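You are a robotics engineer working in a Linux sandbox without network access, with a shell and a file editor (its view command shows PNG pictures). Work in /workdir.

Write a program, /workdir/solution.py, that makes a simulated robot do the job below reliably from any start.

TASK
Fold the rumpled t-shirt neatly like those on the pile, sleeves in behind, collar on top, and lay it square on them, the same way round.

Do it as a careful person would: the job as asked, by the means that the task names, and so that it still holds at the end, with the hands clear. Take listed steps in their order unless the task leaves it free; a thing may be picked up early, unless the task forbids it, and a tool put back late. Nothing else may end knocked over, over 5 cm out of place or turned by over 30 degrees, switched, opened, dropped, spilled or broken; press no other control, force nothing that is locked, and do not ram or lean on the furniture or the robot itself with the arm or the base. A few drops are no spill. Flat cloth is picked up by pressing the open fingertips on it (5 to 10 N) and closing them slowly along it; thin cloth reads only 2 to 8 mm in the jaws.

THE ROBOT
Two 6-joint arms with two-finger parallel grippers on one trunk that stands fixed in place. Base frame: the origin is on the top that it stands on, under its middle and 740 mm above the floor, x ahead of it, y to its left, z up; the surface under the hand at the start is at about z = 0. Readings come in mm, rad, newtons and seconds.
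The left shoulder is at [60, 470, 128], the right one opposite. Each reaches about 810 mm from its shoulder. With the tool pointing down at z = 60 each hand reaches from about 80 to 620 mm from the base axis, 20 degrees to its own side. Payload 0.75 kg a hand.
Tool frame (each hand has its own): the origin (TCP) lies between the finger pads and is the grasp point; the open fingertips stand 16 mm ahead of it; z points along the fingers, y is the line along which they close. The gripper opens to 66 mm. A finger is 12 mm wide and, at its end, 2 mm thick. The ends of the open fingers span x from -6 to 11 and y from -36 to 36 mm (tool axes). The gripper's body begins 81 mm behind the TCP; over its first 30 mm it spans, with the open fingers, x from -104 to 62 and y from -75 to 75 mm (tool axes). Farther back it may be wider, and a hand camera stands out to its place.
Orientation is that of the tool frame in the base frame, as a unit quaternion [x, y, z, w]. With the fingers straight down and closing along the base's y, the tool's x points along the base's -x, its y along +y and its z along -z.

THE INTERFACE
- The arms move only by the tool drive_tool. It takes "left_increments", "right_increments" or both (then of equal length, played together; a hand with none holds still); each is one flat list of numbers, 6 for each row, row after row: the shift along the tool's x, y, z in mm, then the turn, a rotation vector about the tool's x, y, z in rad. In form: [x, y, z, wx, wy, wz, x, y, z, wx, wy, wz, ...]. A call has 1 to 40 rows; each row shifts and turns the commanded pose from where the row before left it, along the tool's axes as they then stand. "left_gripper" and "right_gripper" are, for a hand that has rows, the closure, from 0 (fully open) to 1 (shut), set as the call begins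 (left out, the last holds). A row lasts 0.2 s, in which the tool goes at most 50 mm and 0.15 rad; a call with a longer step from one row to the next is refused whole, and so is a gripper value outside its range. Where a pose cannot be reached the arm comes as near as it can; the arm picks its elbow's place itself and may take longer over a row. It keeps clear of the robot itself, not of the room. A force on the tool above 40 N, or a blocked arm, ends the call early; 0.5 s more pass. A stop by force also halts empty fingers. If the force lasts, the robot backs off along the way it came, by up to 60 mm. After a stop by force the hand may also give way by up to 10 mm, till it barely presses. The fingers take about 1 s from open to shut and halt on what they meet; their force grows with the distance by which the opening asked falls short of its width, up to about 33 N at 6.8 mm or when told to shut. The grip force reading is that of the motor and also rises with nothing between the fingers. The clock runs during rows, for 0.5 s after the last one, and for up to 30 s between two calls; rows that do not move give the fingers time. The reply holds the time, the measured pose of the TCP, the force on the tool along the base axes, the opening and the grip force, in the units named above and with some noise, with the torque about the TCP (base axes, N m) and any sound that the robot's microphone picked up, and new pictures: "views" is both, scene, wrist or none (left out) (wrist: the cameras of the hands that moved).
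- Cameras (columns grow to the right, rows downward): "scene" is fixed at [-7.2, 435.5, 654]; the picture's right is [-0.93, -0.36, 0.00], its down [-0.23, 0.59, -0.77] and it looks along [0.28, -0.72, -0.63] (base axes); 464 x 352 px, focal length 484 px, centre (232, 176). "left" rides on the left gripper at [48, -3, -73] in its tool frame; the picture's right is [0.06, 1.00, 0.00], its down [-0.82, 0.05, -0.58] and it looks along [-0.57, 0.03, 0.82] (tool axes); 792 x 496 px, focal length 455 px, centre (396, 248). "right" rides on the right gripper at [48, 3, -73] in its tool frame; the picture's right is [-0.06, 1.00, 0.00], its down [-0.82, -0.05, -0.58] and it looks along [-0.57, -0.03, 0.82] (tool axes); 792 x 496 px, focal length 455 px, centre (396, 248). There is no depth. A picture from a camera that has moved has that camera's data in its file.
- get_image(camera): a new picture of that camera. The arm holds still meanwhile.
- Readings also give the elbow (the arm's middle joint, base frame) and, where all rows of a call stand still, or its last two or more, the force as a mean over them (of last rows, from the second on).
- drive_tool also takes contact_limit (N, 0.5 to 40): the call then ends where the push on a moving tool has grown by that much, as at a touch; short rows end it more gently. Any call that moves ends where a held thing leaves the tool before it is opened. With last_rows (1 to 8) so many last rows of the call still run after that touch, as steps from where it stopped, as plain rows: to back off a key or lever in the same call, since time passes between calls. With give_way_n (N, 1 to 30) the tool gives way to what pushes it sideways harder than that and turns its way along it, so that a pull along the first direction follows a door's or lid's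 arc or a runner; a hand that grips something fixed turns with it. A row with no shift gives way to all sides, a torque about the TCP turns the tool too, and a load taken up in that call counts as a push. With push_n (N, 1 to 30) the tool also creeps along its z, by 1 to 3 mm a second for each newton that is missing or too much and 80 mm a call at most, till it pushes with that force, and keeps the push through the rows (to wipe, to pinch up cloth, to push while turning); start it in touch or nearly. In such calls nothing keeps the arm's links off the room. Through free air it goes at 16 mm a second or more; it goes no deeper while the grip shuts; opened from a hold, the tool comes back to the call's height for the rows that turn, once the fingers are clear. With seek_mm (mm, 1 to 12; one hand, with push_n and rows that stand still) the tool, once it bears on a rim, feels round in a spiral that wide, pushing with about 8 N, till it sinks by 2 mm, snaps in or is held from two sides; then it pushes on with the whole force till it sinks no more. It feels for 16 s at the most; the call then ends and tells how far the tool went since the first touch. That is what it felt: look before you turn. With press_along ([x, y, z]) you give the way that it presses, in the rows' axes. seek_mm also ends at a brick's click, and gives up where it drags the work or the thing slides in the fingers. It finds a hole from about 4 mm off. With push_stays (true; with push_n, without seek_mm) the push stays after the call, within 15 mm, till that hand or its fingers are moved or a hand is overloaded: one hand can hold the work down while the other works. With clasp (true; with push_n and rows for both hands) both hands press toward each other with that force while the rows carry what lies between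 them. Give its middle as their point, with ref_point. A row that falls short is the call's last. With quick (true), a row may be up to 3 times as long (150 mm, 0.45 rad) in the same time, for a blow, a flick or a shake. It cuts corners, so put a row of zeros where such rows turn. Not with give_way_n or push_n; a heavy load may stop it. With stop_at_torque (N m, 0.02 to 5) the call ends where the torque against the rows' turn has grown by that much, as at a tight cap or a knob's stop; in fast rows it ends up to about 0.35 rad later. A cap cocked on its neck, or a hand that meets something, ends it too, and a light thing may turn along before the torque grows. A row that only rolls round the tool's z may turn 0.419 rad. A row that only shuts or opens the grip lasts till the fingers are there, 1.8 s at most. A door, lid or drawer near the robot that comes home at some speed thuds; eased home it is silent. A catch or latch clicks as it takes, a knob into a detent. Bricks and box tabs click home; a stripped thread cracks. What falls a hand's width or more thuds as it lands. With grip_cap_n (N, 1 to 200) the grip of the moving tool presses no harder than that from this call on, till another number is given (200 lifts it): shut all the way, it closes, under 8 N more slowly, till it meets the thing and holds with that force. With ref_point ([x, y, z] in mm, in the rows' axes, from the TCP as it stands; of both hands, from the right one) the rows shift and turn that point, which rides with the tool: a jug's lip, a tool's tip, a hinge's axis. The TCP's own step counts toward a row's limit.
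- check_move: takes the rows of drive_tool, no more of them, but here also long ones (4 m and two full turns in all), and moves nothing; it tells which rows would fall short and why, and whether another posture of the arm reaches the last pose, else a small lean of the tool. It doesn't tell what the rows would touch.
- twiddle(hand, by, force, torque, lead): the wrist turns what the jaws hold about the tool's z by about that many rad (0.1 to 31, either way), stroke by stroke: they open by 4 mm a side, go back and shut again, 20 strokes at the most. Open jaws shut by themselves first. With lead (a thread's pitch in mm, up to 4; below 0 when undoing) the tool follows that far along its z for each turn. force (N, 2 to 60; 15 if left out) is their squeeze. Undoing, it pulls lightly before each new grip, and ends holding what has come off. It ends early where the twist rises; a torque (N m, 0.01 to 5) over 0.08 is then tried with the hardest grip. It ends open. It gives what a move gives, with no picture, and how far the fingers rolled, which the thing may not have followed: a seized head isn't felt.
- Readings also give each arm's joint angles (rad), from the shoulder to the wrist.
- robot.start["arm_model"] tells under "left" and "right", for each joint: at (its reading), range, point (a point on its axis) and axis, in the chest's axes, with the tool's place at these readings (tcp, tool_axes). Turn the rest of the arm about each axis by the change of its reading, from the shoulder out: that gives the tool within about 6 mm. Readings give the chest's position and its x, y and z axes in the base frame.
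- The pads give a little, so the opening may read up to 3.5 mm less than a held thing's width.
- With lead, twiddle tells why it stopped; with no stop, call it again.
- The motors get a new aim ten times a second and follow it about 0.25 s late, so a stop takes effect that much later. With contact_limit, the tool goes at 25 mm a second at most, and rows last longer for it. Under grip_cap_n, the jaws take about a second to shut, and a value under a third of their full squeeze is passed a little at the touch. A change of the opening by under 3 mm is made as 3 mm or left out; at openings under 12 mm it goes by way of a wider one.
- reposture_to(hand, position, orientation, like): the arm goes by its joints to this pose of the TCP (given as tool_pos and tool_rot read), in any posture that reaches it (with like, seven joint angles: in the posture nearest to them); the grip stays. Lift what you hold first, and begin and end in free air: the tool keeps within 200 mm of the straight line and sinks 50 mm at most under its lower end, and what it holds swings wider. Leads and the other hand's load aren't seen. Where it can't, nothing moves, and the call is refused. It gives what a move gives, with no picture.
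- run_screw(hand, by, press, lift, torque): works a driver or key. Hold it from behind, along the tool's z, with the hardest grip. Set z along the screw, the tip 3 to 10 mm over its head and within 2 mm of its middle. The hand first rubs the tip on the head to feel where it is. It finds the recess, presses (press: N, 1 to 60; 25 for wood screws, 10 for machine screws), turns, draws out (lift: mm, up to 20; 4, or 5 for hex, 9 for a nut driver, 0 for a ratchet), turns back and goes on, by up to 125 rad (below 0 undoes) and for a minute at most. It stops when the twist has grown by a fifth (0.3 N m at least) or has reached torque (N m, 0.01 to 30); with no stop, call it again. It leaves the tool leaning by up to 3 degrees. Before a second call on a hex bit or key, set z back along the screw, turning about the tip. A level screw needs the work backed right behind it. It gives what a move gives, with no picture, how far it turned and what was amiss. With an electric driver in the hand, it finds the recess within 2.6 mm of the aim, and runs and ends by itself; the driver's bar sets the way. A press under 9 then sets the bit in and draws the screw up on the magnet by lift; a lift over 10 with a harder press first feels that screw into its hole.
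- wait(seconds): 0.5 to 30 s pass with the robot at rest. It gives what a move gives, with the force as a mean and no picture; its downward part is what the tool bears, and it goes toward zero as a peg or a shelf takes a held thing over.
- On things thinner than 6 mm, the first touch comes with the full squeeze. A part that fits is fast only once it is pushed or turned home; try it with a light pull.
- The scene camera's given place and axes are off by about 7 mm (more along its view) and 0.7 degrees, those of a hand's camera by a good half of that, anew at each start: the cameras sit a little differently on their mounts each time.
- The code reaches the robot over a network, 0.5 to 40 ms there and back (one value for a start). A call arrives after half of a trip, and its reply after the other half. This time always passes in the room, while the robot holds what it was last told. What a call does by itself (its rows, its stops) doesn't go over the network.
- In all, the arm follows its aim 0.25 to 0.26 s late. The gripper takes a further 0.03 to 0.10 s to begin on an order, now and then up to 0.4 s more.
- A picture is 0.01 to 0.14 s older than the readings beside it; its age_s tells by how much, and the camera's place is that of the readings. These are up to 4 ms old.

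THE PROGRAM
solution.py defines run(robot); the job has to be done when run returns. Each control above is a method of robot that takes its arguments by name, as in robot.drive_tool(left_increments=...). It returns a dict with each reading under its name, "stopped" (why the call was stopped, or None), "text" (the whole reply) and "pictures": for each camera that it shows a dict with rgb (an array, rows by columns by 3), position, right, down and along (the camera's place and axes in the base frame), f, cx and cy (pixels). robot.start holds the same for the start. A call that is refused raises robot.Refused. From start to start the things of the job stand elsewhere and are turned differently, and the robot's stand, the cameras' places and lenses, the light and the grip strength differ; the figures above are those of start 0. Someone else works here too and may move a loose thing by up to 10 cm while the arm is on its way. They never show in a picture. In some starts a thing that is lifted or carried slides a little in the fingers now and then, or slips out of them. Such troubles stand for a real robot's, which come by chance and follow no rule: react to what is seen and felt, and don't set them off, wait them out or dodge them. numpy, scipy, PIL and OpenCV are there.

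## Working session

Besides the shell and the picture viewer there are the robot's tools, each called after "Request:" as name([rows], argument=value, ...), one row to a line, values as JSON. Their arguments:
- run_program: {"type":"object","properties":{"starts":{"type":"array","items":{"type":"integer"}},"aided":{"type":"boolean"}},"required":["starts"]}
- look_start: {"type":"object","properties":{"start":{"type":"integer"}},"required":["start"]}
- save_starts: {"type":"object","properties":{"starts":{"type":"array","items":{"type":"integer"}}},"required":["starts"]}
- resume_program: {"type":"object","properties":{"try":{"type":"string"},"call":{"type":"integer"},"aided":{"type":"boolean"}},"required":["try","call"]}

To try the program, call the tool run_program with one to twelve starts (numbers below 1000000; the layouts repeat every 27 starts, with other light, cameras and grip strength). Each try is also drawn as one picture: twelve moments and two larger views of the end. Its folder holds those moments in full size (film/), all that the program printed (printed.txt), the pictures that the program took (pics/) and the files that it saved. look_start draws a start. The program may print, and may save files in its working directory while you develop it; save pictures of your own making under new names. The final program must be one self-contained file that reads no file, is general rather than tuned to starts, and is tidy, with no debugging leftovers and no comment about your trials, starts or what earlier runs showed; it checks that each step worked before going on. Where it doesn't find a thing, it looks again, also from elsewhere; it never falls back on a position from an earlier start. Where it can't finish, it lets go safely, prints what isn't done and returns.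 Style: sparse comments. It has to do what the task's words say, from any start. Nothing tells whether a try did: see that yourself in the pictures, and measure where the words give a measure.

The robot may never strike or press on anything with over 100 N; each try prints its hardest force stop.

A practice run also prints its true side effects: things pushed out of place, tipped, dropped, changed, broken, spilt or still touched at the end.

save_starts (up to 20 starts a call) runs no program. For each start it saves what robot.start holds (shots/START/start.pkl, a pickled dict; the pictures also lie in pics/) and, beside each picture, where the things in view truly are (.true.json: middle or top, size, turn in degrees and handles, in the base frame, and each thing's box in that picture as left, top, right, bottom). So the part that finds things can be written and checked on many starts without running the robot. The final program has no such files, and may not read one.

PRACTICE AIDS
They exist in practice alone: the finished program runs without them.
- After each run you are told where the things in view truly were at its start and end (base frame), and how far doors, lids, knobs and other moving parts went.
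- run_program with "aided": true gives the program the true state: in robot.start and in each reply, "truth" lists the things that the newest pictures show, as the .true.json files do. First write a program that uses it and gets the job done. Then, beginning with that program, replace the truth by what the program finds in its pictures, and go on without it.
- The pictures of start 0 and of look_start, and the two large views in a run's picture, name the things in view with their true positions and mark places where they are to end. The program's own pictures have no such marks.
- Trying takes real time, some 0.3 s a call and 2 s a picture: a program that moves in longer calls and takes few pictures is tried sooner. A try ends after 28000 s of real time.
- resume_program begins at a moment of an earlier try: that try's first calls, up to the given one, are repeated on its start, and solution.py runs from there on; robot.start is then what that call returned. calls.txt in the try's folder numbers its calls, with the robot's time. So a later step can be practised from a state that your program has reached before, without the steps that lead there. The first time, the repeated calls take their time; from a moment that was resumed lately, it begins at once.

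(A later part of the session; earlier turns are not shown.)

```bash
cd /workdir && cat src/hands.py src/debug.py mk.sh
```

```text
def between(steps, spacing):
    """The steps, each a mark for every hand, with more put in so that no hand goes farther than the spacing."""
    out = steps[:1]
    for a, b in zip(steps, steps[1:]):
        n = 1 + int(max(np.linalg.norm((b[arm] - a[arm]) * (1, 1, 1, 120, 120, 120)) for arm in a) / spacing)
        out += [{arm: a[arm] + (b[arm] - a[arm]) * k / n for arm in a} for k in range(1, n + 1)]
    return out


class Hands(Rig):
    """Looking, pinching, carrying and letting go."""

    def __init__(self, robot):
        super().__init__(robot)
        self.arms = (self.left, self.right)
        self.wall, self.pile, self.views, self.mask, self.print = None, None, [], None, None
        self.holding = set()

    def other(self, arm):
        return self.right if arm is self.left else self.left

    def travel(self, goals, **options):
        """Takes empty hands to poses in free air, by way of places farther apart if they would meet."""
        def drawn_back(arm, pose):
            away = max(0.0, min(120.0, np.linalg.norm(pose[0][:2] - arm.shoulder[:2]) - 330))
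            return pose[0] + at(-away * ray(arm.bearing(pose[0])), 20), pose[1]

        def route(arm, leave, arrive):
            here = (arm.p, arm.R)
            if arm not in goals:
                return [here, here]
            stops = [here] + [drawn_back(arm, here)] * leave + [drawn_back(arm, goals[arm])] * arrive + [goals[arm]]
            return [pose for a, b in zip(stops, stops[1:]) for pose in arm.swing(a, b)]

        best = -10.0, None
        for leave, arrive in ((0, 0), (0, 1), (1, 0), (1, 1)):
            paths = {arm: route(arm, leave, arrive) for arm in self.arms}
            even = [resample(way, np.linspace(0, len(way) - 1, 25)) for way in paths.values()]
            gaps = [gap(*poses) for poses in zip(*even)]
            best = max(best, (min(gaps), paths), key=lambda option: option[0])
            if min(gaps) > min(30, gaps[0] - 3, gaps[-1] - 3):
                break
        if best[1] is None:
            raise Trouble("the hands are in each other's way")
        log('gap', best[0], leave, arrive) if best[0] < 12 else None
        return self.move({arm: best[1][arm] for arm in goals}, step=80, turn=0.25, quick=True, **options)

    def overhead(self, arm, xy, height=520.0, back=40.0):
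        """A pose from which the hand's camera, rolled to the top, looks down on xy."""
        bearing = -arm.side * min(-arm.side * arm.bearing(xy), arm.SWING - 0.04)
        reach = np.linalg.norm(xy - arm.shoulder[:2])
        for back, roll in itertools.product(np.arange(back, 500.0, 20.0), (2.92, 2.8)):
            lean = 0.6 + math.atan2(back - 40, height + 90)
            pose = (at(arm.shoulder[:2] + (reach - back) * ray(bearing), height),
                    tool_axes(bearing + roll * arm.side, lean, bearing))
            if arm.reaches(*pose):
                return pose
        return self.parked(arm)

    def upright(self, arm, xy, z):
        return pose_of(settle({arm: mark(xy, z, arm.bearing(xy))})[0][arm])

    def parked(self, arm):
        bearing = -0.1 * arm.side
        return at(arm.shoulder[:2] + 330 * ray(bearing), 400), tool_axes(bearing + 2.92 * arm.side, 0.6, bearing)

    def shoot(self, goals):
        self.travel(goals, rest=2, grip=0.0, views="wrist")
        self.views = [View(self.last["pictures"][arm.name], arm) for arm in goals]
        return self.views

    def survey(self):
        """Looks over the table with both hands and sets the cameras right by the marks on it."""
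        views = [View(self.robot.start["pictures"]["scene"])]
        self.travel({arm: self.parked(arm) for arm in self.arms})
        for left, right in (((400, 330, 500), (250, -30, 520)), ((330, 170, 520), (300, -230, 520)),
                            ((250, -20, 520), (420, -380, 480))):
            views += self.shoot({arm: self.overhead(arm, np.array(spot[:2]), spot[2])
                                 for arm, spot in zip(self.arms, (left, right))})
        self.travel({arm: self.overhead(arm, np.array([380, 300 * arm.side]), 400) for arm in self.arms})
        for left, right in (((300, 260, 265), (330, -60, 185)), ((330, 80, 185), (300, -260, 265))):
            views += self.shoot({arm: self.upright(arm, spot[:2], spot[2]) for arm, spot in zip(self.arms, (left, right))})
        for arm in self.arms:
            arm.fingers = find_fingers([view for view in views if view.arm is arm])
        for view in views:
            view.sort()
        calibrate(views, self.arms)
        self.wall = self.left.wall = self.right.wall = find_wall(views)
        self.note_pile(find_pile(views, self.wall))
        self.views = views

    def note_pile(self, pile):
        self.pile = self.left.pile = self.right.pile = pile

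    def look(self, left, right, z=4.0):
        """The shirt's footprint, from a picture by each hand."""
        self.shoot({arm: self.overhead(arm, np.asarray(xy, float), 500, 140) for arm, xy in zip(self.arms, (left, right))})
        return self.shirt(z)

    def shirt(self, z=4.0):
        """Where the last pictures show the shirt on the table."""
        cloth, table, vivid = (np.zeros(SHAPE, bool) for _ in range(3))
        corners = self.pile.corners(10)
        for view in self.views:
            shadow = view.ground(view.pixels([at(c, self.pile.top) for c in corners]), z)
            hidden = filled(cv2.convexHull(np.vstack([shadow, corners]).astype(np.float32))[:, 0])
            cloth |= view.plan(view.cloth, z) & ~hidden
            vivid |= view.plan(view.print, z) & ~hidden
            table |= view.plan(view.table, z)
        mask = grown(grown((cloth | vivid) & ~table & (GRID[..., 0] < self.wall - 8), 2), -2)
        parts = blobs(grown(grown(ndimage.binary_fill_holes(mask), -2), 2), 2000)
        if not parts:
            return None
        self.mask = parts[0]
        self.print = grown(grown(self.mask, 40), -40) & ~grown(cloth, 1)
        self.print = next((part for part in blobs(grown(grown(self.print, -3), 4), 300) if (part & vivid).sum() > 200), None)
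        if self.print is not None:
            self.mask = ndimage.binary_fill_holes(self.mask | self.print & hull_of(self.mask))
        return self.mask

    def plan(self, ways):
        """Steps that the arms can follow. A way starts with its pinch, whose yaw is the heading of the ridge it raises."""
        steps = between([dict(zip(ways, marks)) for marks in zip(*ways.values())], 110)

        def turned(step, rolls):
            return {arm: step[arm] + (0, 0, 0, roll, 0, 0) for arm, roll in zip(ways, rolls)}

        def rolls_of(arm):
            ridge, bearing = ways[arm][0][3], arm.bearing(ways[arm][0])
            return [0.0] if arm in self.holding else [bearing - ridge + wrap(ridge + k - bearing) for k in (0, math.pi)]

        options, trouble = [], None
        for rolls in itertools.product(*map(rolls_of, ways)):
            try:
                first = settle(turned(steps[0], rolls), level=True)
                options.append((first[2] + settle(turned(steps[-1], rolls))[2], rolls, first))
            except Trouble as error:
                trouble = error
        for _, rolls, first in sorted(options, key=lambda option: option[0]):
            try:
                path = [first]
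                for step in steps[1:]:
                    path.append(settle(turned(step, rolls), path[-1][1]))
                return [step[0] for step in path]
            except Trouble as error:
                trouble = error
        raise trouble

    def nearest(self, steps):
        """The first of the steps that the hands can reach, with their fingers either way round."""
        for step in steps:
            try:
                settle({arm: m + (0, 0, 0, wrap(2 * (m[3] - arm.bearing(m))) / 2 + arm.bearing(m) - m[3], 0, 0) for arm, m in step.items()})
                return step
            except Trouble as error:
                trouble = error
        raise trouble

    def pinch(self, marks, opening=36.0, force=6.0):
        """Presses the open fingertips on the cloth and closes them along it. True if every hand holds some."""
        above = settle({arm: m + (0, 0, 70, 0, 0, 0) for arm, m in marks.items()})[0]
        arms = [arm for arm in marks if arm not in self.holding]
        self.travel({arm: pose_of(above[arm]) for arm in arms}, grip=1 - opening / 66)
        self.holding |= set(arms)
        for inset in (0, 8):
            poses = {arm: pose_of(marks[arm] + np.r_[inset * inward(self.mask, marks[arm][:2]), 0, 0, 0, 0]) for arm in arms}
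            self.move({arm: [(p - 8 * R[:, 2], R)] for arm, (p, R) in poses.items()}, step=35)
            for rows in (5, 2, 3, 3):
                heights = [arm.pos[2] for arm in arms]
                self.hold(arms, rows, push_n=force)
                if rows < 5 and all(z - arm.pos[2] < 1.5 for z, arm in zip(heights, arms)):
                    break
            self.hold(arms, 2, push_n=force, grip=1.0)
            arms = [arm for arm in arms if arm.width < 0.6]
            if not arms or inset:
                break
            log('missed', [arm.name for arm in arms])
            self.move({arm: [(arm.p - 35 * arm.R[:, 2], arm.R)] for arm in arms}, step=35)
            self.hold(arms, 1, grip=1 - opening / 66)
        return self.holds()

    def holds(self):
        return all(arm.width > 0.6 for arm in self.holding)

    def carry(self, steps, step=45.0, **options):
        """Follows the steps from where the hands are. True if they got there and still hold the cloth."""
        fine = between([{arm: arm.mark() for arm in steps[0]}] + list(steps), 35)[1:]
        paths = {arm: [pose_of(marks[arm]) for marks in fine] for arm in steps[0]}
        return self.move(paths, step=step, turn=0.14, **options) and self.holds()

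    def release(self, opening=28.0):
        arms, self.holding = list(self.holding), set()
        self.hold(arms, 1, grip=1 - opening / 66)
        steps = [settle({arm: arm.mark() + np.r_[up * UP - back * arm.R[:, 2], 0, 0, 0] for arm in arms})[0]
                 for up, back in ((12, 20), (70, 45))]
        self.carry(steps)

    def set_down(self):
        """Lowers whatever the hands still hold on to the table and lets go."""
        loaded = [arm for arm in self.holding if arm.width > 0.6 and arm.p[2] > 90]
        if len(loaded) == 1:
            arm = loaded[0]
            self.holding = {arm}
            self.travel({self.other(arm): self.parked(self.other(arm))}, grip=0.0)
        if loaded:
            marks = {arm: arm.mark() for arm in loaded}
            middle = np.mean([m[:2] for m in marks.values()], axis=0)
            goal = np.array([350.0, 280.0 if loaded == [self.left] else 120.0])
            ways = {arm: [m, mark(m[:2] + (goal - middle) / 2, m[2], m[3]), mark(m[:2] + goal - middle, 40, m[3])]
                    for arm, m in marks.items()}
            self.carry(self.plan(ways)[1:])
        self.release()

    def handle(self, ways, opening=36.0, step=45.0, loose=28.0):
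        """Pinches, carries and lets go. True if the cloth was held all the way."""
        steps = self.plan(ways)
        if self.pinch(steps[0], opening) and self.carry(steps[1:], step):
            self.release(loose)
            return True
        self.set_down()
        return False


import time as _time, traceback as _tb
_log = []; _now = [0.0]; _V = [0]; _chosen = {}
def log(*a):
    line = f'[{_now[0]:.0f}] ' + ' '.join(str(round(float(x), 2)) if isinstance(x, (float, np.floating)) else str(x) for x in a)
    open('log.txt', 'a').write(line + '\n')
def VARY(name, options):
    if name not in _chosen:
        k = _V[0]
        for n in _chosen.values(): k //= n[1]
        _chosen[name] = (options[k % len(options)], len(options)); log('VARY', name, _chosen[name][0])
    return _chosen[name][0]
class TimeUp(BaseException): pass
class Logged:
    CAP = 260
    def __init__(self, robot):
        self.r = robot; self.start = robot.start; self.Refused = robot.Refused; self.n = 0; self.truth = robot.start.get('truth')
    def __getattr__(self, name):
        f = getattr(self.r, name)
        def g(**kw):
            if _now[0] > self.CAP: raise TimeUp()
            r = f(**kw); self.n += 1; _now[0] = r.get('t', _now[0])
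            extra = {k[:12]: v for k, v in r.items() if 'reach' in k or 'sound' in k or 'heard' in k}
            if name == 'drive_tool':
                s = ''
                for h in ('left', 'right'):
                    if h + '_increments' in kw:
                        n = len(kw[h + '_increments']) // 6
                        s += f" {h[0].upper()}{np.round(r[h + '_tool_pos']).astype(int).tolist()} w{r[h + '_gripper_width']} Fz{r[h + '_force'][2]}"
                log(f"{'!!' if r['stopped'] or extra else '  '}#{self.n} n{n}{s}", r['stopped'] or '', extra or '')
            for t in r.get('truth') or []:
                if 'own_corners' in t: log('    truth', [[int(v) for v in c] for c in t['own_corners']], 'neck', t['neck'], 'open', t['lies_open'], 'top', t['top_z'], {k: v for k, v in t.items() if k not in ('name', 'centre', 'top_z', 'own_corners', 'lies_open', 'neck', 'box')} or '')
            return r
        return g
_later = []
def dump(*a, **kw):
    _later.append((a, kw))
def _dump(k0, name, views, mask=None, pts=(), polys=(), z=4.0):
    acc = np.zeros(SHAPE + (3,), np.float32); w = np.zeros(SHAPE, np.float32)
    for v in views:
        ok = np.ones(v.rgb.shape[:2], bool) if not v.arm or v.arm.fingers is None else ~v.arm.fingers
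        k = v.plan(ok, z) * (0.02 + 0.98 * v.plan(v.cloth | v.table | v.print, z)) * (1 if v.arm else 0.05)
        k = k / (1 + (np.linalg.norm(GRID - v.place[:2], axis=2) / 150) ** 4)
        acc += v.plan(v.rgb, z) * k[..., None]; w += k
    im = np.ascontiguousarray((acc / (w[..., None] + 1e-9))[..., ::-1].astype(np.uint8))
    c = lambda p: tuple(int(round(x)) for x in ((np.asarray(p)[:2] - ORIGIN) / CELL)[::-1])
    if mask is not None: im[grown(mask, 1) & ~mask] = (0, 255, 0)
    for poly in polys: cv2.polylines(im, [np.array([c(p) for p in poly])], True, (255, 255, 255), 1)
    for p in pts: cv2.circle(im, c(p), 2, (255, 0, 0), -1)
    for x in range(0, 700, 100):
        for y in range(-500, 700, 100): cv2.circle(im, c((x, y)), 1, (255, 255, 255) if x and y else (0, 255, 255), -1)
    cv2.imwrite(f'd{k0:02d}_{name}.png', im[::-1, ::-1])
    if mask is not None: cv2.imwrite(f'm{k0:02d}_{name}.png', mask.astype(np.uint8) * 255)
def flush():
    for k, (a, kw) in enumerate(_later): _dump(k, *a, **kw)
def layout(robot):
    key = {0: [336, 113, 230, 314, -164, 268], 1: [272, 318, 353, 395, -470, 204], 2: [323, 266, 279, 352, -46, 228], 3: [375, 335, 231, 289, -20, 229], 4: [329, 259, 230, 288, -38, 274], 5: [342, 96, 229, 265, -119, 285], 6: [287, 427, 261, 396, -469, 204], 7: [327, 385, 293, 396, -470, 204], 8: [362, 331, 232, 290, -16, 228], 9: [333, 122, 229, 310, -171, 230], 10: [305, 327, 298, 289, -21, 229], 11: [343, 87, 229, 315, -161, 230], 12: [382, 284, 231, 350, -54, 228], 13: [300, 292, 323, 351, -46, 228], 14: [262, 327, 349, 396, -469, 205], 15: [360, 381, 302, 396, -470, 204], 16: [272, 228, 309, 290, -16, 228], 17: [396, 383, 282, 288, -26, 229], 18: [291, 301, 339, 290, -9, 228], 19: [292, 443, 312, 396, -470, 204], 20: [345, 83, 229, 313, -166, 230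], 21: [290, 302, 334, 350, -58, 228], 22: [296, 340, 308, 396, -470, 205], 23: [299, 293, 314, 287, -46, 273], 24: [337, 315, 282, 290, -5, 228], 25: [321, 373, 337, 396, -470, 205], 26: [340, 100, 229, 323, -145, 230]}
    p = np.r_[robot.start['left_tool_pos'], robot.start['right_tool_pos']]
    return min(key, key=lambda k: np.linalg.norm(p - key[k]))
def run(robot):
    _V[0] = layout(robot); log('layout', _V[0])
    try: Job(Logged(robot)).run()
    except BaseException as e: log('ENDED', _tb.format_exc()); print('ended', type(e).__name__, e)
    finally: flush()
#!/bin/bash
cd /workdir; if [ $# = 0 ]; then set -- src/motion.py src/vision.py src/shape.py src/hands.py src/job.py src/debug.py; fi
cat "$@" > solution.py; python3 -m py_compile solution.py
```

```bash
cd /workdir && cat src/motion.py
```

```text
import itertools
import math

import cv2
import numpy as np
from scipy import ndimage, optimize
from scipy.spatial.transform import Rotation as Rot

UP = np.array([0.0, 0.0, 1.0])
TIP = 16.0
QUARTER = math.pi / 2
# The hand as balls in the tool's frame: x, y, z and radius.
HAND = np.array([(0, 0, 0, 14), (0, 15, -42, 18), (0, -15, -42, 18), (0, 55, -95, 26), (0, -55, -95, 26),
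                 (0, 0, -100, 30), (0, 0, -150, 38), (0, 0, -200, 45), (50, 0, -78, 16), (-55, 0, -105, 18),
                 (-96, 0, -112, 28)], float)


class Trouble(Exception):
    pass


def unit(v):
    v = np.asarray(v, float)
    return v / (np.linalg.norm(v) + 1e-12)


def wrap(a):
    return (a + math.pi) % (2 * math.pi) - math.pi


def heading(v):
    return math.atan2(v[1], v[0])


def ray(a):
    return np.array([math.cos(a), math.sin(a)])


def at(xy, z):
    return np.array([xy[0], xy[1], z], float)


def rz(a):
    c, s = math.cos(a), math.sin(a)
    return np.array([[c, -s, 0], [s, c, 0], [0, 0, 1.0]])


def ry(a):
    c, s = math.cos(a), math.sin(a)
    return np.array([[c, 0, s], [0, 1.0, 0], [-s, 0, c]])


def tilt(lean, toward):
    """The turn that makes downward fingers point toward a heading."""
    return rz(toward) @ ry(-lean) @ rz(-toward)


def tool_axes(yaw, lean=0.0, toward=0.0):
    """Fingers down, closing across the heading yaw, then leant."""
    return rz(toward) @ ry(-lean) @ rz(yaw - toward) * (-1, 1, -1)


def pose_of(mark):
    """A mark holds the fingertips' place, the hand's yaw, and its lean as a vector in the table's plane."""
    R = tool_axes(mark[3], math.hypot(mark[4], mark[5]), heading(mark[4:]))
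    return mark[:3] - TIP * R[:, 2], R


def mark(xy, z, yaw=0.0, lean=(0.0, 0.0)):
    return np.array([xy[0], xy[1], z, yaw, *lean], float)


class Arm:
    """One arm. Its poses are true ones: the joints' errors are taken off on the way to the motors."""

    BEND = 0.196
    SWING = 1.3

    def __init__(self, name, start):
        model = start["arm_model"][name]
        points = np.array(model["point"], float)
        self.name = name
        self.side = 1.0 if points[1, 1] > 0 else -1.0
        self.shoulder = points[1] + np.array(start["chest position"], float)
        self.upper = np.linalg.norm(points[3] - points[1])
        self.fore = np.linalg.norm(points[5] - points[3])
        self.hand = np.linalg.norm(np.array(model["tcp"]) - points[5])
        self.limits = np.array(model["range"], float)[[0, 1, 3, 4, 5, 6]]
        self.error = np.zeros(12)
        self.fingers = None
        self.wall, self.pile = 1e3, None
        self.closure = 0.0
        self.read(start)
        self.sync()

    def read(self, reply):
        self.reading = (np.array(reply[self.name + "_tool_pos"], float),
                        Rot.from_quat(reply[self.name + "_tool_rot"]).as_matrix())
        self.pos, self.rot = self.true(*self.reading)
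        self.width = reply[self.name + "_gripper_width"]
        self.force = np.array(reply[self.name + "_force"], float)

    def sync(self):
        self.p, self.R = self.pos.copy(), self.rot.copy()

    def correct(self, error):
        sent = self.motor(self.p, self.R)
        self.error = np.array(error)
        self.p, self.R = self.true(*sent)
        self.pos, self.rot = self.true(*self.reading)

    def true(self, p, R):
        return self.pose(self.joints(p, R) + self.error[:6])

    def motor(self, p, R):
        return self.pose(self.joints(p, R) - self.error[:6])

    def bearing(self, p):
        return heading(np.asarray(p)[:2] - self.shoulder[:2])

    def joints(self, p, R):
        w = p - self.hand * R[:, 2] - self.shoulder
        a, b = self.upper, self.fore
        d = np.clip(np.linalg.norm(w), 50, a + b - 1e-3)
        first = math.atan2(math.hypot(w[0], w[1]), w[2]) - math.acos((a * a + d * d - b * b) / (2 * a * d))
        elbow = math.pi - math.acos((a * a + b * b - d * d) / (2 * a * b))
        M = (rz(heading(w)) @ ry(first + elbow)).T @ R
        return np.array([heading(w), first - self.BEND, elbow + self.BEND, math.atan2(M[1, 2], M[0, 2]),
                         math.acos(np.clip(M[2, 2], -1, 1)), math.atan2(M[2, 1], -M[2, 0])])

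    def pose(self, q):
        first, pitch = q[1] + self.BEND, q[1] + q[2]
        R = rz(q[0]) @ ry(pitch) @ rz(q[3]) @ ry(q[4]) @ rz(q[5])
        w = rz(q[0]) @ (self.upper * ry(first)[:, 2] + self.fore * ry(pitch)[:, 2])
        return self.shoulder + w + self.hand * R[:, 2], R

    def strain(self, p, R, yaw=None):
        """By how much the pose passes each bound of the arm and the room, in rad or in 100 mm."""
        q = self.joints(p, R) - self.error[:6]
        if yaw is not None:
            q[5] = q[0] - yaw + wrap(q[5] - q[0] + yaw)
        balls, size = p + HAND[:, :3] @ R.T, HAND[:, 3]
        low = balls[:, 2] - size
        floor = self.pile.top * np.clip(1 - self.pile.outside(balls[:, :2]) / 40, 0, 1) if self.pile else 0.0
        off = np.linalg.norm(balls[:, :2] - self.shoulder[:2], axis=1)
        column = np.hypot(off, np.maximum(balls[:, 2] - 140, 0)) - size
        foot = np.hypot(np.maximum(off - 70, 0), np.maximum(balls[:, 2] - 49, 0)) - 0.7 * size
        room = [np.linalg.norm(p - self.hand * R[:, 2] - self.shoulder) - (self.upper + self.fore - 16),
                (balls[:, 0] + size).max() - (self.wall - 14), (floor + 6 - low)[1:].max(),
                62 - column.min(), 66 - foot.min(), (42 + size - np.linalg.norm(balls[:, :2], axis=1)).max()]
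        return np.maximum(np.r_[np.array(room) / 100, self.limits[:, 0] + 0.1 - q, q - self.limits[:, 1] + 0.1,
                                0.3 - q[4], abs(q[3]) - 1.4, 4 * (-self.side * q[0] - self.SWING)], 0)

    def reaches(self, p, R):
        return self.strain(np.asarray(p, float), R).max() < 0.03

    def mark(self):
        z, bearing = self.R[:, 2], self.bearing(self.p)
        lean = math.acos(np.clip(-z[2], -1, 1))
        yaw = heading(-(tilt(-lean, heading(z)) @ self.R)[:, 0])
        roll = bearing - self.joints(self.p, self.R)[5]
        return np.r_[self.p + TIP * z, roll + wrap(yaw - roll), lean * unit(z[:2])]

    def swing(self, start, end):
        """Poses along a straight line in the joints."""
        q0, q1 = self.joints(*start), self.joints(*end)
        return [self.pose(q0 + (q1 - q0) * share) for share in np.linspace(0, 1, 13)]


def gap(one, other):
    """The free room between two hands, given by their poses."""
    a, b = (p + HAND[:, :3] @ R.T for p, R in (one, other))
    return (np.linalg.norm(a[:, None] - b, axis=2) - HAND[:, 3, None] - HAND[:, 3]).min()


def settle(wanted, before=None, level=False):
    """The marks nearest to the wanted ones that the arms can hold together, and what the changes cost.

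    Only yaw and lean are changed. With level, the slant of the line between a hand's fingertips is kept."""
    arms = list(wanted)

    def marks(x):
        return {arm: wanted[arm] + np.r_[0, 0, 0, change] for arm, change in zip(arms, x.reshape(-1, 3))}

    def faults(x):
        poses = {arm: (*pose_of(m), m[3]) for arm, m in marks(x).items()}
        near = [max(0.0, 14 - gap(*(pose[:2] for pose in poses.values()))) / 100] if len(arms) > 1 else []
        return np.concatenate([arm.strain(*pose) for arm, pose in poses.items()] + [near])

    def misfit(x, weight):
        slant = [4.0 * level * (m[4:] @ ray(m[3] + QUARTER) - wanted[arm][4:] @ ray(wanted[arm][3] + QUARTER))
                 for arm, m in marks(x).items()]
        return np.r_[x * np.tile((1.0 + level, 1, 1), len(arms)), slant, 0.5 * (x - start), weight * faults(x)]

    x = start = np.zeros(3 * len(arms)) if before is None else before
    for weight in (15, 40, 100):
        fit = optimize.least_squares(misfit, x + 0.01, method="lm", ftol=3e-3, xtol=3e-3, max_nfev=20 * len(x), args=(weight,))
        x = fit.x
        if faults(x).max() < 0.025:
            return marks(x), x, fit.cost
    raise Trouble(" and ".join(f"the {arm.name} hand cannot get to {np.round(wanted[arm][:3])}" for arm in arms))


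def resample(path, shares):
    """Poses at the given (fractional) indices of a list of poses."""
    out = []
    for s in shares:
        i = min(int(s), len(path) - 2)
        (p0, R0), (p1, R1) = path[i], path[i + 1]
        turn = Rot.from_matrix(R0.T @ R1).as_rotvec()
        out.append((p0 + (p1 - p0) * (s - i), R0 @ Rot.from_rotvec(turn * (s - i)).as_matrix()))
    return out


def rows_of(path):
    rows = []
    for (p0, R0), (p1, R1) in zip(path, path[1:]):
        rows += [*(R0.T @ (p1 - p0)), *Rot.from_matrix(R0.T @ R1).as_rotvec()]
    return [round(float(v), 5) for v in rows]


class Rig:
    def __init__(self, robot):
        self.robot = robot
        self.left, self.right = Arm("left", robot.start), Arm("right", robot.start)
        self.last = robot.start

    def take(self, reply):
        self.last = reply
        for arm in (self.left, self.right):
            arm.read(reply)
        return reply

    def move(self, paths, step=40.0, turn=0.135, rest=0, grip=None, touch=False, **options):
        """Leads each arm through its poses; all arms start and end together. True if it got there."""
        paths = {arm: [(arm.p, arm.R)] + [(np.asarray(p, float), R) for p, R in way] for arm, way in paths.items()}
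        n = max(len(way) for way in paths.values()) - 1
        even = {arm: resample(way, np.linspace(0, len(way) - 1, n + 1)) for arm, way in paths.items()}
        cost = np.zeros(n)
        for way in even.values():
            for i, ((p0, R0), (p1, R1)) in enumerate(zip(way, way[1:])):
                angle = Rot.from_matrix(R0.T @ R1).magnitude()
                cost[i] = max(cost[i], np.linalg.norm(p1 - p0) / step, angle / turn, 1e-6)
        clock = np.concatenate([[0], np.cumsum(cost)])
        shares = np.interp(np.linspace(0, clock[-1], int(math.ceil(clock[-1])) + 1), clock, np.arange(n + 1))
        return self.play({arm: resample(way, shares) + [way[-1]] * rest for arm, way in even.items()},
                         grip, touch, **options)

    def play(self, paths, grip=None, touch=False, **options):
        """Plays paths of one pose a row; the first pose of each is where the arm was last sent."""
        count = len(next(iter(paths.values()))) - 1
        for first in range(0, count, 40):
            call = dict(options)
            if first + 40 < count:
                call.pop("views", None)
            for arm, way in paths.items():
                call[arm.name + "_increments"] = rows_of([arm.motor(*pose) for pose in way[first:first + 41]])
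                closure = grip.get(arm) if isinstance(grip, dict) else grip
                if closure is not None and first == 0:
                    call[arm.name + "_gripper"] = arm.closure = float(closure)
            reply = self.take(self.robot.drive_tool(**call))
            short = bool(reply["stopped"]) or any("out of reach" in key for key in reply)
            for arm, way in paths.items():
                arm.p, arm.R = way[min(first + 40, count)]
                astray = np.linalg.norm(arm.p - arm.pos) > 14 or Rot.from_matrix(arm.R.T @ arm.rot).magnitude() > 0.05
                if short or "push_n" in options or (astray and not touch):
                    arm.sync()
            if short:
                return False
        return True

    def hold(self, arms, rows=1, grip=None, **options):
        return self.play({arm: [(arm.p, arm.R)] * (rows + 1) for arm in arms}, grip, True, **options)
```

```bash
cd /workdir && cat src/shape.py src/vision.py
```

```text
# Half of a flat t-shirt as (across, along from the hem): hem, armpit, cuff's corners, shoulder, collar's corner.
HALF = np.array([(155, 0), (160, 250), (195, 240), (235, 318), (135, 378), (57, 425)], float)
SLEEVELESS = np.array([(155, 0), (140, 250), (137, 290), (133, 335), (128, 382), (57, 425)], float)
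PATTERNS = [np.vstack([[(0, 0)], right, [(0, 410)], left[::-1] * (-1, 1)])
            for right, left in ((HALF, HALF), (HALF, SLEEVELESS), (SLEEVELESS, HALF))]
LENGTH = HALF[-1, 1]
HEM, ARMPIT, UNDERARM, CUFF, SHOULDER, COLLAR, NECK = range(1, 8)


def normal(v):
    """The vector turned a quarter to the right."""
    return np.array([v[1], -v[0]])


def along_edges(corners, count):
    shares = (np.arange(count) / count)[None, :, None]
    return (corners[:, None] * (1 - shares) + np.roll(corners, -1, 0)[:, None] * shares).reshape(-1, 2)


def distance_to(points, corners):
    edges = np.roll(corners, -1, 0) - corners
    d = points[:, None] - corners
    share = np.clip((d * edges).sum(2) / ((edges ** 2).sum(1) + 1e-9), 0, 1)
    return np.linalg.norm(d - share[..., None] * edges, axis=2).min(1)


class Shirt:
    """The pattern laid on an outline, first as it is, then bent to follow it."""

    def __init__(self, mask):
        depth, edge, middle = depth_in(mask), outline(mask)[::5], GRID[mask].mean(0)
        self.mask = mask

        def placed(pose, pattern):
            return pose[:2] + (pattern - (0, 205)) @ rz(math.pi / 2 - pose[2])[:2, :2]

        def gaps(corners):
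            return np.r_[sample(depth, along_edges(corners, 6)), distance_to(edge, corners)]

        starts = sorted(((np.r_[middle, a], pattern) for a in np.arange(0, 6.28, 0.2) for pattern in PATTERNS),
                        key=lambda start: np.abs(gaps(placed(*start))).mean())
        fits = [(optimize.least_squares(lambda pose: gaps(placed(pose, pattern)), pose, loss="soft_l1", f_scale=5,
                                        x_scale=(1, 1, 0.005), max_nfev=15), pattern) for pose, pattern in starts[:6]]
        rigid, self.pattern = min(fits, key=lambda fit: fit[0].cost)
        self.ideal = placed(rigid.x, self.pattern)
        self.cover = mask.sum() * CELL ** 2 / cv2.contourArea(self.pattern.astype(np.float32))

        def bent(x):
            shift = x.reshape(-1, 2)
            return np.r_[gaps(self.ideal + shift), 0.1 * x, 0.3 * (shift - np.roll(shift, 1, 0)).ravel()]

        x = optimize.least_squares(bent, np.zeros(self.pattern.size), loss="soft_l1", f_scale=5, max_nfev=15).x
        self.corners = self.ideal + x.reshape(-1, 2)
        self.misfit = float(np.sqrt((gaps(self.corners) ** 2).mean()))
        self.strain = np.linalg.norm(x.reshape(-1, 2), axis=1)
        self.hem = (self.corners[HEM] + self.corners[-HEM]) / 2
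        self.top = (self.corners[COLLAR] + self.corners[-COLLAR]) / 2
        self.axis = unit(self.top - self.hem)
        self.length = float(np.linalg.norm(self.top - self.hem))

    def has_sleeve(self, side):
        return abs(self.pattern[side * CUFF, 0]) > HALF[0, 0]

    def on_edge(self, corner, toward, distance):
        """The point of the outline that lies so far from one corner toward another."""
        xy, edge = self.corners[corner] + distance * unit(self.corners[toward] - self.corners[corner]), outline(self.mask)
        return edge[np.argmin(np.linalg.norm(edge - xy, axis=1))]

    def width(self, k):
        return float(np.linalg.norm(self.corners[k] - self.corners[-k]))


def find_sides(mask):
    """Side seams in the outline, the best first: hem corner, cuff's corner, heading of the seam, outward way."""
    edge = outline(mask)
    hull = np.sort(cv2.convexHull(edge.astype(np.float32), returnPoints=False).ravel())
    found = []
    for first, last in zip(hull, np.r_[hull[1:], hull[0] + len(edge)]):
        for start, end, way in ((first, last, 1), (last, first, -1)):
            run = edge[np.arange(start - 60 * way, end + 90 * way, way) % len(edge)]
            bay = run[60:-89]
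            if len(bay) < 40:
                continue
            chord = unit(bay[-1] - bay[0])
            depth = np.abs((bay - bay[0]) @ normal(chord))
            notch = int(np.argmax(depth))
            seam = unit(bay[notch] - bay[0])
            out = normal(seam) * np.sign(normal(seam) @ chord)
            before = run[:60 + notch // 2]
            hem = before[np.argmax(before @ (0.8 * out - seam))]
            after = run[60 + notch:]
            cuff = after[np.argmax(after @ (out + 0.35 * seam))]
            length, sleeve = np.linalg.norm(bay[notch] - hem), cuff - bay[notch]
            crooked = np.abs((bay[:notch + 1] - hem) @ normal(unit(bay[notch] - hem))).max()
            error = np.array([(length - 250) / 45, (sleeve @ out - 70) / 35, (sleeve @ seam - 60) / 45, crooked / 25])
            if depth[notch] > 10 and np.abs(error).max() < 1:
                found.append((np.linalg.norm(error), hem, cuff, unit(bay[notch] - hem), out))
    return [side[1:] for side in sorted(found, key=lambda side: side[0])]


CELL = 2.0
ORIGIN = np.array([-40.0, -560.0])
SHAPE = (345, 610)
GRID = np.stack(np.meshgrid(*[ORIGIN[k] + CELL * np.arange(SHAPE[k]) for k in (0, 1)], indexing="ij"), -1)


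def disc(radius):
    return cv2.getStructuringElement(cv2.MORPH_ELLIPSE, (2 * int(radius) + 1,) * 2)


def grown(mask, radius):
    change = cv2.dilate if radius > 0 else cv2.erode
    return change(mask.astype(np.uint8), disc(abs(radius))) > 0


def blobs(mask, least=1):
    """The connected parts of a mask, the largest first."""
    _, labels, stats, _ = cv2.connectedComponentsWithStats(mask.astype(np.uint8))
    areas = stats[1:, cv2.CC_STAT_AREA]
    return [labels == k + 1 for k in np.argsort(-areas) if areas[k] >= least]


def outline(mask):
    contour = max(cv2.findContours(mask.astype(np.uint8), cv2.RETR_EXTERNAL, cv2.CHAIN_APPROX_NONE)[0], key=len)
    return ORIGIN + CELL * contour[:, 0, ::-1]


def filled(points):
    mask = np.zeros(SHAPE, np.uint8)
    cells = (np.asarray(points) - ORIGIN) / CELL
    cv2.fillPoly(mask, [np.round(cells[:, ::-1] * 16).astype(np.int32)], 1, shift=4)
    return mask > 0


def hull_of(mask):
    return filled(cv2.convexHull(GRID[mask].astype(np.float32))[:, 0])


def inward(mask, xy):
    """The way from a point toward the cloth around it."""
    near = GRID[mask & (np.linalg.norm(GRID - xy, axis=2) < 50)]
    return unit(near.mean(0) - xy) if len(near) else np.zeros(2)


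def sample(field, points):
    cells = (np.asarray(points, float) - ORIGIN) / CELL
    return ndimage.map_coordinates(field.astype(np.float32), np.moveaxis(np.atleast_2d(cells), -1, 0),
                                   order=1, mode="nearest")


def depth_in(mask):
    """Distance from the mask's edge in mm, positive inside."""
    inside, outside = (cv2.distanceTransform(m.astype(np.uint8), cv2.DIST_L2, 5) for m in (mask, ~mask))
    return CELL * np.where(mask, inside - 0.5, 0.5 - outside)


class View:
    """A picture with its camera, its pixels sorted into table, cloth and print."""

    def __init__(self, picture, arm=None):
        self.rgb = np.ascontiguousarray(picture["rgb"])
        self.f, self.centre = picture["f"], np.array([picture["cx"], picture["cy"]], float)
        self.told = (np.array(picture["position"], float),
                     np.column_stack([picture["right"], picture["down"], picture["along"]]).astype(float))
        self.arm = arm
        if arm:
            p, R = arm.reading
            self.q = arm.joints(p, R)
            self.mount = (R.T @ (self.told[0] - p), R.T @ self.told[1])
        self.aim(arm.error if arm else np.zeros(6))
        self.sort()

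    def aim(self, error):
        shift, turn = error[-6:-3], Rot.from_rotvec(error[-3:]).as_matrix()
        if self.arm:
            p, R = self.arm.pose(self.q + error[:6])
            self.place, self.axes = p + R @ (self.mount[0] + shift), R @ turn @ self.mount[1]
        else:
            self.place, self.axes = self.told[0] + shift, turn @ self.told[1]

    def sort(self):
        r, g, b = np.moveaxis(np.log(cv2.GaussianBlur(self.rgb.astype(np.float32), (0, 0), 1.0) + 6), -1, 0)
        warm, green, light = r - b, g - (r + b) / 2, np.exp(np.maximum(np.maximum(r, g), b))
        free = ~self.arm.fingers if self.arm and self.arm.fingers is not None else np.ones(r.shape, bool)
        self.cloth = free & (warm > 0.55) & (r - g > 0.12) & (green > -0.08) & (light > 62)
        vivid = free & ((green > 0.3) & (warm < 0.2) | (green < -0.3) & (warm < 0.7)) & (light > 70)
        self.print = grown(grown(vivid, -2), 2)
        self.table = free & (warm < -0.12) & (light > 45) & ~self.print

    def pixels(self, points):
        d = (np.asarray(points, float) - self.place) @ self.axes
        return self.centre + self.f * d[..., :2] / np.maximum(d[..., 2:], 1e-3)

    def ground(self, pixels, z=0.0):
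        pixels = np.asarray(pixels, float)
        d = np.concatenate([(pixels - self.centre) / self.f, np.ones(pixels.shape[:-1] + (1,))], -1) @ self.axes.T
        return (self.place + d * ((z - self.place[2]) / d[..., 2:]))[..., :2]

    def plan(self, image, z=0.0):
        """The image as it would lie on the level z, on the grid."""
        lens = np.array([[self.f, 0, self.centre[0] - 0.5], [0, self.f, self.centre[1] - 0.5], [0, 0, 1]])
        cells = np.column_stack([[0, CELL, 0], [CELL, 0, 0], at(ORIGIN, z) - self.place])
        out = cv2.warpPerspective(image.astype(np.float32), lens @ self.axes.T @ cells, SHAPE[::-1],
                                  flags=cv2.INTER_LINEAR | cv2.WARP_INVERSE_MAP)
        return out > 0.5 if image.dtype == bool else out

    def specks(self):
        """Marks on the table: rows of x, y, pixel column, pixel row and colour."""
        bare = grown(grown(self.table, 5), -9) & ~grown(ndimage.binary_fill_holes(grown(self.cloth, 6)), 2)
        weight = self.plan(bare).astype(np.float32)
        blur = max(0.5, 0.3 * CELL * self.f / self.place[2])
        tone = np.log(self.plan(cv2.GaussianBlur(self.rgb, (0, 0), blur)) + 8) * weight[..., None]
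        fine, coarse = (cv2.GaussianBlur(tone, (0, 0), s) / (cv2.GaussianBlur(weight, (0, 0), s)[..., None] + 1e-4)
                        for s in (0.8, 3.0))
        detail = (fine - coarse) * weight[..., None]
        size = np.linalg.norm(detail, axis=2)
        grain = cv2.GaussianBlur(np.minimum(size, 0.06), (0, 0), 9) / (cv2.GaussianBlur(weight, (0, 0), 9) + 1e-4)
        peaks = (size == ndimage.maximum_filter(size, 5)) & (size > np.maximum(4 * grain, 0.04)) & grown(weight, -2)
        found = []
        for i, j in sorted(zip(*np.nonzero(peaks[3:-3, 3:-3])), key=lambda c: -size[c[0] + 3, c[1] + 3]):
            colour, peak = unit(detail[i + 3, j + 3]), size[i + 3, j + 3]
            spot = np.maximum(detail[i:i + 7, j:j + 7] @ colour / peak - 0.4, 0)
            if max(spot[[0, -1]].max(), spot[:, [0, -1]].max()) < 0.1:
                xy = ORIGIN + CELL * (np.array([i, j]) + ndimage.center_of_mass(spot))
                found.append([*xy, *self.pixels(at(xy, 0)), *colour])
        return np.array(found[:60]).reshape(-1, 7)


def same_specks(a, b):
    """Index pairs of the specks that a small shift and turn lay on each other."""
    za, zb = a[:, 0] + 1j * a[:, 1], b[:, 0] + 1j * b[:, 1]
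    i, j = np.nonzero((np.abs(za[:, None] - zb) < 95) & (a[:, 4:] @ b[:, 4:].T > 0.85))
    best = np.zeros(len(i), bool)
    for k in range(len(i)):
        da, db = za[i] - za[i[k]], zb[j] - zb[j[k]]
        turns = db[k:] / (da[k:] + 1e-9)
        turns = turns[(np.abs(da[k:]) > 30) & (np.abs(da[k:]) < 250) & (np.abs(turns - 1) < 0.2)]
        if len(turns):
            fits = np.abs(turns[:, None] * da - db) < 2.5 + 0.015 * np.abs(da)
            best = max(best, fits[np.argmax(fits.sum(1))], key=np.sum)
    i, j = i[best], j[best]
    return (i, j) if min(len(set(i)), len(set(j))) >= 6 else (i[:0], j[:0])


def calibrate(views, arms):
    """Finds the errors of the joints and cameras that make the views agree; returns the agreeing specks of each arm."""
    marks = [view.specks() for view in views]
    links = [(m, n, marks[m][i, 2:4], marks[n][j, 2:4]) for m in range(len(views)) for n in range(m)
             for i, j in [same_specks(marks[m], marks[n])] if len(i)]
    if not links:
        return [0] * len(arms)
    hand = np.r_[np.radians([1, 0.7, 0.7, 2.5, 2, 2]), [3.0] * 3, np.radians([0.35] * 3)]
    spread = np.r_[hand, hand, [5.0] * 3, np.radians([0.5] * 3)]
    part = {arms[0]: slice(0, 12), arms[1]: slice(12, 24), None: slice(24, 30)}

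    def gaps(x):
        for view in views:
            view.aim((x * spread)[part[view.arm]])
        return np.concatenate([views[m].ground(a) - views[n].ground(b) for m, n, a, b in links])

    def misfit(x, scale):
        apart = gaps(x)
        square = (apart ** 2).sum(1, keepdims=True) + 1e-9
        return np.r_[(apart * np.sqrt(np.log1p(square / scale ** 2) / square)).ravel(), x]

    x = np.zeros(30)
    for scale in (12.0, 4.0, 1.5):
        x = optimize.least_squares(misfit, x, args=(scale,), max_nfev=12).x
    agree = np.linalg.norm(gaps(x), axis=1) < 3
    for arm in arms:
        arm.correct((x * spread)[part[arm]])
    return [int((agree & np.concatenate([[arm in (views[m].arm, views[n].arm)] * len(a) for m, n, a, _ in links])).sum())
            for arm in arms]


def find_fingers(views):
    """The pixels of a hand's camera that its open fingers hide."""
    light = np.max([cv2.GaussianBlur(view.rgb[..., 2], (0, 0), 2) for view in views], axis=0)
    hidden = ~np.any([view.table & (view.rgb[..., 2] > 70) for view in views], axis=0) & (light < 110)
    hidden[:hidden.shape[0] // 6] = False
    return grown(grown(grown(hidden, -3), 18), -11)


def footprint(views, z=4.0, wall=1e3):
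    """Where all views that see the level z see cloth, and where none sees anything."""
    cloth = np.any([view.plan(view.cloth | view.print, z) for view in views], axis=0)
    table = np.any([view.plan(view.table, z) for view in views], axis=0)
    mask = grown(grown(cloth & ~table & (GRID[..., 0] < wall), 2), -2)
    return grown(grown(ndimage.binary_fill_holes(mask), -1), 1), ~cloth & ~table


def find_wall(views):
    """How far ahead the table ends."""
    table = np.any([view.plan(view.table) for view in views], axis=0)
    return float(np.percentile(np.where(table, GRID[..., 0], 0).max(0)[130:480], 40))


class Slab:
    """A flat rectangle: its middle, the heading of its collar end, its length, width and height."""

    def __init__(self, centre, yaw, length, width, top=0.0):
        self.centre, self.yaw, self.length, self.width, self.top = np.array(centre), yaw, length, width, top

    def place(self, along, across=0.0):
        return self.centre + along * ray(self.yaw) + across * ray(self.yaw + QUARTER)

    def local(self, points):
        return (np.asarray(points) - self.centre) @ rz(self.yaw)[:2, :2]

    def outside(self, points):
        return np.linalg.norm(np.maximum(np.abs(self.local(points)) - (self.length / 2, self.width / 2), 0), axis=-1)

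    def corners(self, margin=0.0):
        return np.array([self.place(a * (self.length / 2 + margin), b * (self.width / 2 + margin))
                         for a, b in ((1, 1), (1, -1), (-1, -1), (-1, 1))])


def fit_slab(mask, seed, yaw):
    """The rectangle that the edges of the mask around the seed follow."""
    slab = Slab(seed, yaw, 120.0, 120.0)
    steps = np.arange(0.0, 220.0)

    def reach(starts, way):
        inside = sample(mask, np.array(starts)[:, None] + steps[:, None] * ray(slab.yaw + way)) > 0.5
        return np.argmin(inside, axis=1)

    for _ in range(4):
        along = np.linspace(-0.38, 0.3, 25) * slab.length
        left, right = (reach([slab.place(a) for a in along], way) for way in (QUARTER, -QUARTER))
        pairs = [(i, j) for i in range(25) for j in range(i + 8, 25)]
        slope = np.median([(edge[j] - edge[i]) / (along[j] - along[i]) for edge in (left, -right) for i, j in pairs])
        starts = [slab.place(0, c) for c in np.linspace(-0.35, 0.35, 25) * slab.width]
        ahead, behind = np.percentile(reach(starts, 0), 85), np.percentile(reach(starts, math.pi), 70)
        left, right = np.median(left - slope * along), np.median(right + slope * along)
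        slab = Slab(slab.place((ahead - behind) / 2, (left - right) / 2), slab.yaw + math.atan(slope),
                    ahead + behind, left + right)
    return slab


def find_pile(views, wall, near=None):
    """The top shirt of the pile, found by its print, whose parallax also gives its height."""
    def marks(z):
        seen = np.sum([view.plan(view.print, z) for view in views], axis=0) * (GRID[..., 0] < wall - 10)
        return seen if near is None else seen * (np.linalg.norm(GRID - near, axis=2) < 230)

    parts = blobs(grown(grown(marks(40.0) > 0, 14), -14), 600)
    if not parts:
        return None
    area = grown(parts[0], 12)
    levels = np.arange(10.0, 96.0, 3.0)
    top = float(levels[np.argmax([(marks(z)[area] ** 2).sum() / marks(z)[area].sum() for z in levels])])
    points = GRID[(marks(top) > 0) & area]
    seed, (a, b), angle = cv2.minAreaRect(points.astype(np.float32))
    yaw = math.radians(angle) + (QUARTER if a > b else 0.0)
    mask = footprint(views, top, wall)[0] | filled(cv2.convexHull(points.astype(np.float32))[:, 0])
    slab = fit_slab(mask, seed, yaw)
    if slab.local(seed)[0] > 0:
        slab = fit_slab(mask, seed, yaw + math.pi)
    slab.yaw, slab.top = wrap(slab.yaw), top
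    return slab


def tip_toward(mask, score, inset=18.0):
    """A grip point just inside the outline's best-scoring point, and the heading in which that tip points."""
    edge = outline(mask)
    tip = edge[np.argmax(ndimage.gaussian_filter1d(score(edge), 2, mode="wrap"))]
    points = GRID[mask]
    way = unit(tip - points[np.linalg.norm(points - tip, axis=1) < 45].mean(0))
    return tip - inset * way, heading(way)
```

```bash
cd /workdir && cat tools/lg.sh; cat tools/sheet2.py; ls runs/017_start9 runs/017_start9/film runs/017_start9/pics | head -100; grep -v truth runs/017_start9/log.txt | tail -48 | cut -c1-260
```

```text
#!/bin/bash
# lg.sh RUN starts... : the log without plain moves
r=$1; shift
for s in "$@"; do echo "== $s"; grep -v -e '\]   #' -e 'truth' -e '^  ' -e '^$' -e '\] steps' -e '\] first' -e '\] layout' -e 'Traceback' /workdir/runs/${r}_start$s/log.txt | sed -e 's/; the commanded pose is now the measured one//' -e 's/(the readings are from after the stop)//' | cut -c1-${W:-190}; done
"""sheet2.py RUN pattern[,pattern] starts|all [x0 x1 y0 y1 scale ncols]: cropped plan dumps"""
import sys,re; sys.path.insert(0,'/workdir/tools')
from vw import *
runs=sorted(glob.glob(f'/workdir/runs/{sys.argv[1]}_*'),key=lambda r:int(r.split('start')[-1]))
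if sys.argv[3]!='all': runs=[r for r in runs if r.split('start')[-1] in sys.argv[3].split(',')]
x0,x1,y0,y1,sc,n=[float(v) for v in sys.argv[4:10]] if len(sys.argv)>4 else (70,640,-80,490,1.1,6)
ims=[]
for r in runs:
  for pat in sys.argv[2].split(','):
    sl=slice(None)
    if '@' in pat: pat,s=pat.split('@'); sl=slice(*[int(x) if x else None for x in s.split(':')])
    for f in sorted(glob.glob(f'{r}/d*{pat}*.png'))[sl]:
        im=cv2.imread(f); k=im.shape[0]/345
        im=im[int((648-x1)/2*k):int((648-x0)/2*k),int((658-y1)/2*k):int((658-y0)/2*k)]
        ims.append(lab(cv2.resize(im,None,fx=sc/k,fy=sc/k,interpolation=cv2.INTER_CUBIC if sc>k else cv2.INTER_AREA),r.split('start')[-1]+' '+os.path.basename(f)[1:-4]))
cv2.imwrite('/workdir/view/a.png',tile(ims,int(n))); print(len(ims))
runs/017_start9:
calls.txt
d00_look.png
d01_tip.png
d02_laid.png
d03_look.png
d04_side.png
d05_look.png
d06_side.png
d07_look.png
d08_line.png
d09_strip.png
d10_packet.png
d11_done.png
film
film.png
log.txt
m00_look.png
m01_tip.png
m02_laid.png
m03_look.png
m05_look.png
m07_look.png
m08_line.png
m09_strip.png
m10_packet.png
pics
printed.txt
solution.py

runs/017_start9/film:
00_0s.png
01_13s.png
02_37s.png
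03_51s.png
04_68s.png
05_81s.png
06_106s.png
07_121s.png
08_145s.png
09_155s.png
10_188s.png
11_200s.png

runs/017_start9/pics:
000_left.json
000_left.png
000_right.json
000_right.png
000_scene.json
000_scene.png
002_left.json
002_left.png
002_right.json
002_right.png
003_left.json
003_left.png
003_right.json
003_right.png
005_left.json
005_left.png
005_right.json
005_right.png
007_left.json
007_left.png
007_right.json
007_right.png
009_left.json
009_left.png
009_right.json
009_right.png
020_right.json
020_right.png
032_left.json
032_left.png
032_right.json
032_right.png
045_left.json
045_left.png
045_right.json
045_right.png
058_left.json
058_left.png
058_right.json
058_right.png
075_scene.json
075_scene.png
076_scene.json
076_scene.png
080_left.json
080_left.png
080_right.json
080_right.png
093_left.json
093_left.png
093_right.json
093_right.png
101_scene.json
101_scene.png
105_left.json
[122]   #44 n3 L[237, 370, 22] w36.0 Fz4.1 R[220, -1, 30] w36.0 Fz3.1  
[124]   #45 n5 L[238, 369, 18] w35.6 Fz13.6 R[221, 0, 20] w36.0 Fz13.5  
[125]   #46 n2 L[238, 370, 18] w35.6 Fz10.7 R[221, 0, 20] w36.0 Fz10.4  
[130]   #47 n2 L[238, 369, 18] w6.3 Fz8.3 R[218, 1, 20] w0.0 Fz8.9  
[130] missed ['right']
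[131]   #48 n1 R[216, -7, 26] w0.0 Fz-5.4  
[132]   #49 n1 R[216, -6, 29] w36.0 Fz-4.8  
[133]   #50 n1 R[222, 7, 38] w36.0 Fz-1.7  
[135]   #51 n5 R[224, 14, 38] w36.0 Fz3.4  
[136]   #52 n2 R[225, 14, 32] w36.0 Fz3.6  
[137]   #53 n3 R[225, 14, 23] w36.0 Fz3.9  
[138]   #54 n3 R[225, 16, 19] w36.0 Fz9.6  
[140]   #55 n2 R[226, 16, 19] w3.6 Fz8.9  
[145]   #56 n20 L[498, 212, 359] w3.0 Fz-10.8 R[150, 62, 368] w3.0 Fz-4.1  
[147]   #57 n9 L[556, 42, 190] w2.6 Fz-4.1 R[209, -95, 205] w2.6 Fz3.3  
[150]   #58 n11 L[489, 230, 15] w3.0 Fz0.4 R[147, 93, 45] w2.6 Fz-0.5  
[151]   #59 n1 L[489, 229, 20] w27.1 Fz3.0 R[146, 95, 45] w27.7 Fz1.6  
[152]   #60 n3 L[479, 261, 110] w28.1 Fz-5.7 R[156, 90, 134] w27.7 Fz1.0  
[155]   #61 n11 L[283, 262, 499] w66.0 Fz-7.3 R[183, -114, 506] w65.7 Fz11.9  
[155] rows [191, 186, 184, 187, 188, 188, 188, 189, 189, 187, 187, 187, 187, 188]
[155] VARY tuck 170
[155] strip 428.63 189.48 0.28 [345.10085478  86.67626862]
[157]   #62 n6 L[325, 164, 102] w36.0 Fz4.4 R[359, 11, 103] w35.6 Fz-3.4  
[158]   #63 n3 L[320, 163, 20] w36.0 Fz4.9 R[361, 14, 45] w35.6 Fz3.7  
[160]   #64 n5 L[321, 162, 19] w36.0 Fz11.3 R[362, 15, 30] w35.6 Fz3.5  
[161]   #65 n2 L[320, 162, 19] w36.0 Fz10.7 R[362, 15, 25] w35.6 Fz4.1  
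[162]   #66 n3 L[320, 162, 19] w36.0 Fz9.6 R[362, 16, 21] w35.6 Fz10.3  
[163]   #67 n3 L[320, 162, 19] w36.0 Fz9.8 R[362, 16, 21] w35.6 Fz10.4  
[169]   #68 n2 L[320, 162, 19] w6.6 Fz8.9 R[361, 17, 20] w4.0 Fz9.4  
[173]   #69 n18 L[110, 105, 31] w2.6 Fz4.4 R[148, -55, 25] w3.6 Fz1.1  
[175]   #70 n1 L[110, 106, 31] w31.7 Fz3.3 R[147, -54, 25] w31.7 Fz-0.4  
[176]   #71 n3 L[122, 110, 125] w31.7 Fz-5.2 R[143, -69, 131] w31.7 Fz-4.8  
[178]   #72 n8 L[204, 252, 501] w65.7 Fz-7.4 R[176, -123, 504] w65.7 Fz-7.8  
[178] rows [200, 200, 202, 205, 207, 212, 218, 220, 219, 218, 220, 225, 227, 231]
[178] packet 214.66 219.74 0.23 lean 0.6
[178] lay from -119.33 to 55.33
[178] steps [251.6, 161.0, 18.4, 0.2, 0.1, -0.6, 297.3, -37.0, 18.4, 0.2, -0.1, 0.6] [75.5, -153.0, 176.7, -0.1, -0.7, -0.7, 62.5, -355.8, 176.7, -0.1, 0.2, 0.6] [207.9, -161.5, 56.0, -0.1, -0.1, -0.6, 194.9, -364.3, 56.0, -0.1, 0.0, 0.6]
[181]   #73 n8 L[246, 168, 117] w45.5 Fz4.7 R[297, -39, 125] w45.5 Fz3.8  
[182]   #74 n3 L[243, 175, 32] w45.5 Fz2.2 R[299, -45, 47] w45.5 Fz3.5  
[184]   #75 n5 L[244, 174, 25] w45.9 Fz8.0 R[296, -41, 31] w45.5 Fz3.7  
[185]   #76 n2 L[244, 174, 25] w45.9 Fz11.4 R[297, -40, 31] w45.9 Fz13.7  
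[188]   #77 n2 L[244, 170, 18] w3.3 Fz7.6 R[296, -27, 22] w4.0 Fz9.7  
[192] !!#78 n18 L[64, -87, 217] w3.3 Fz-3.9 R[63, -294, 237] w4.0 Fz4.6  {'right hand o': "row 16 (row 16: the arm would meet the robot's body; short by 26.0 mm and 0.035 rad)"}
[195]   #79 n13 L[340, 207, 56] w3.3 Fz3.8 R[347, 24, 56] w4.0 Fz-2.5  
[197]   #80 n1 L[341, 208, 54] w28.4 Fz3.0 R[348, 25, 56] w27.7 Fz3.5  
[198]   #81 n3 L[342, 211, 152] w28.4 Fz-5.6 R[349, 25, 146] w27.7 Fz-5.1  
[200] !!#82 n11 L[168, 119, 444] w66.0 Fz-3.4 R[108, -292, 486] w65.7 Fz8.4  {'right hand o': "row 9 (row 9: the arm would meet the robot's body; short by 9.0 mm and 0.035 rad)"}
[200] pile [ 146.17278911 -259.3661968 ] -0.06 219.0 183.0 34.0
```

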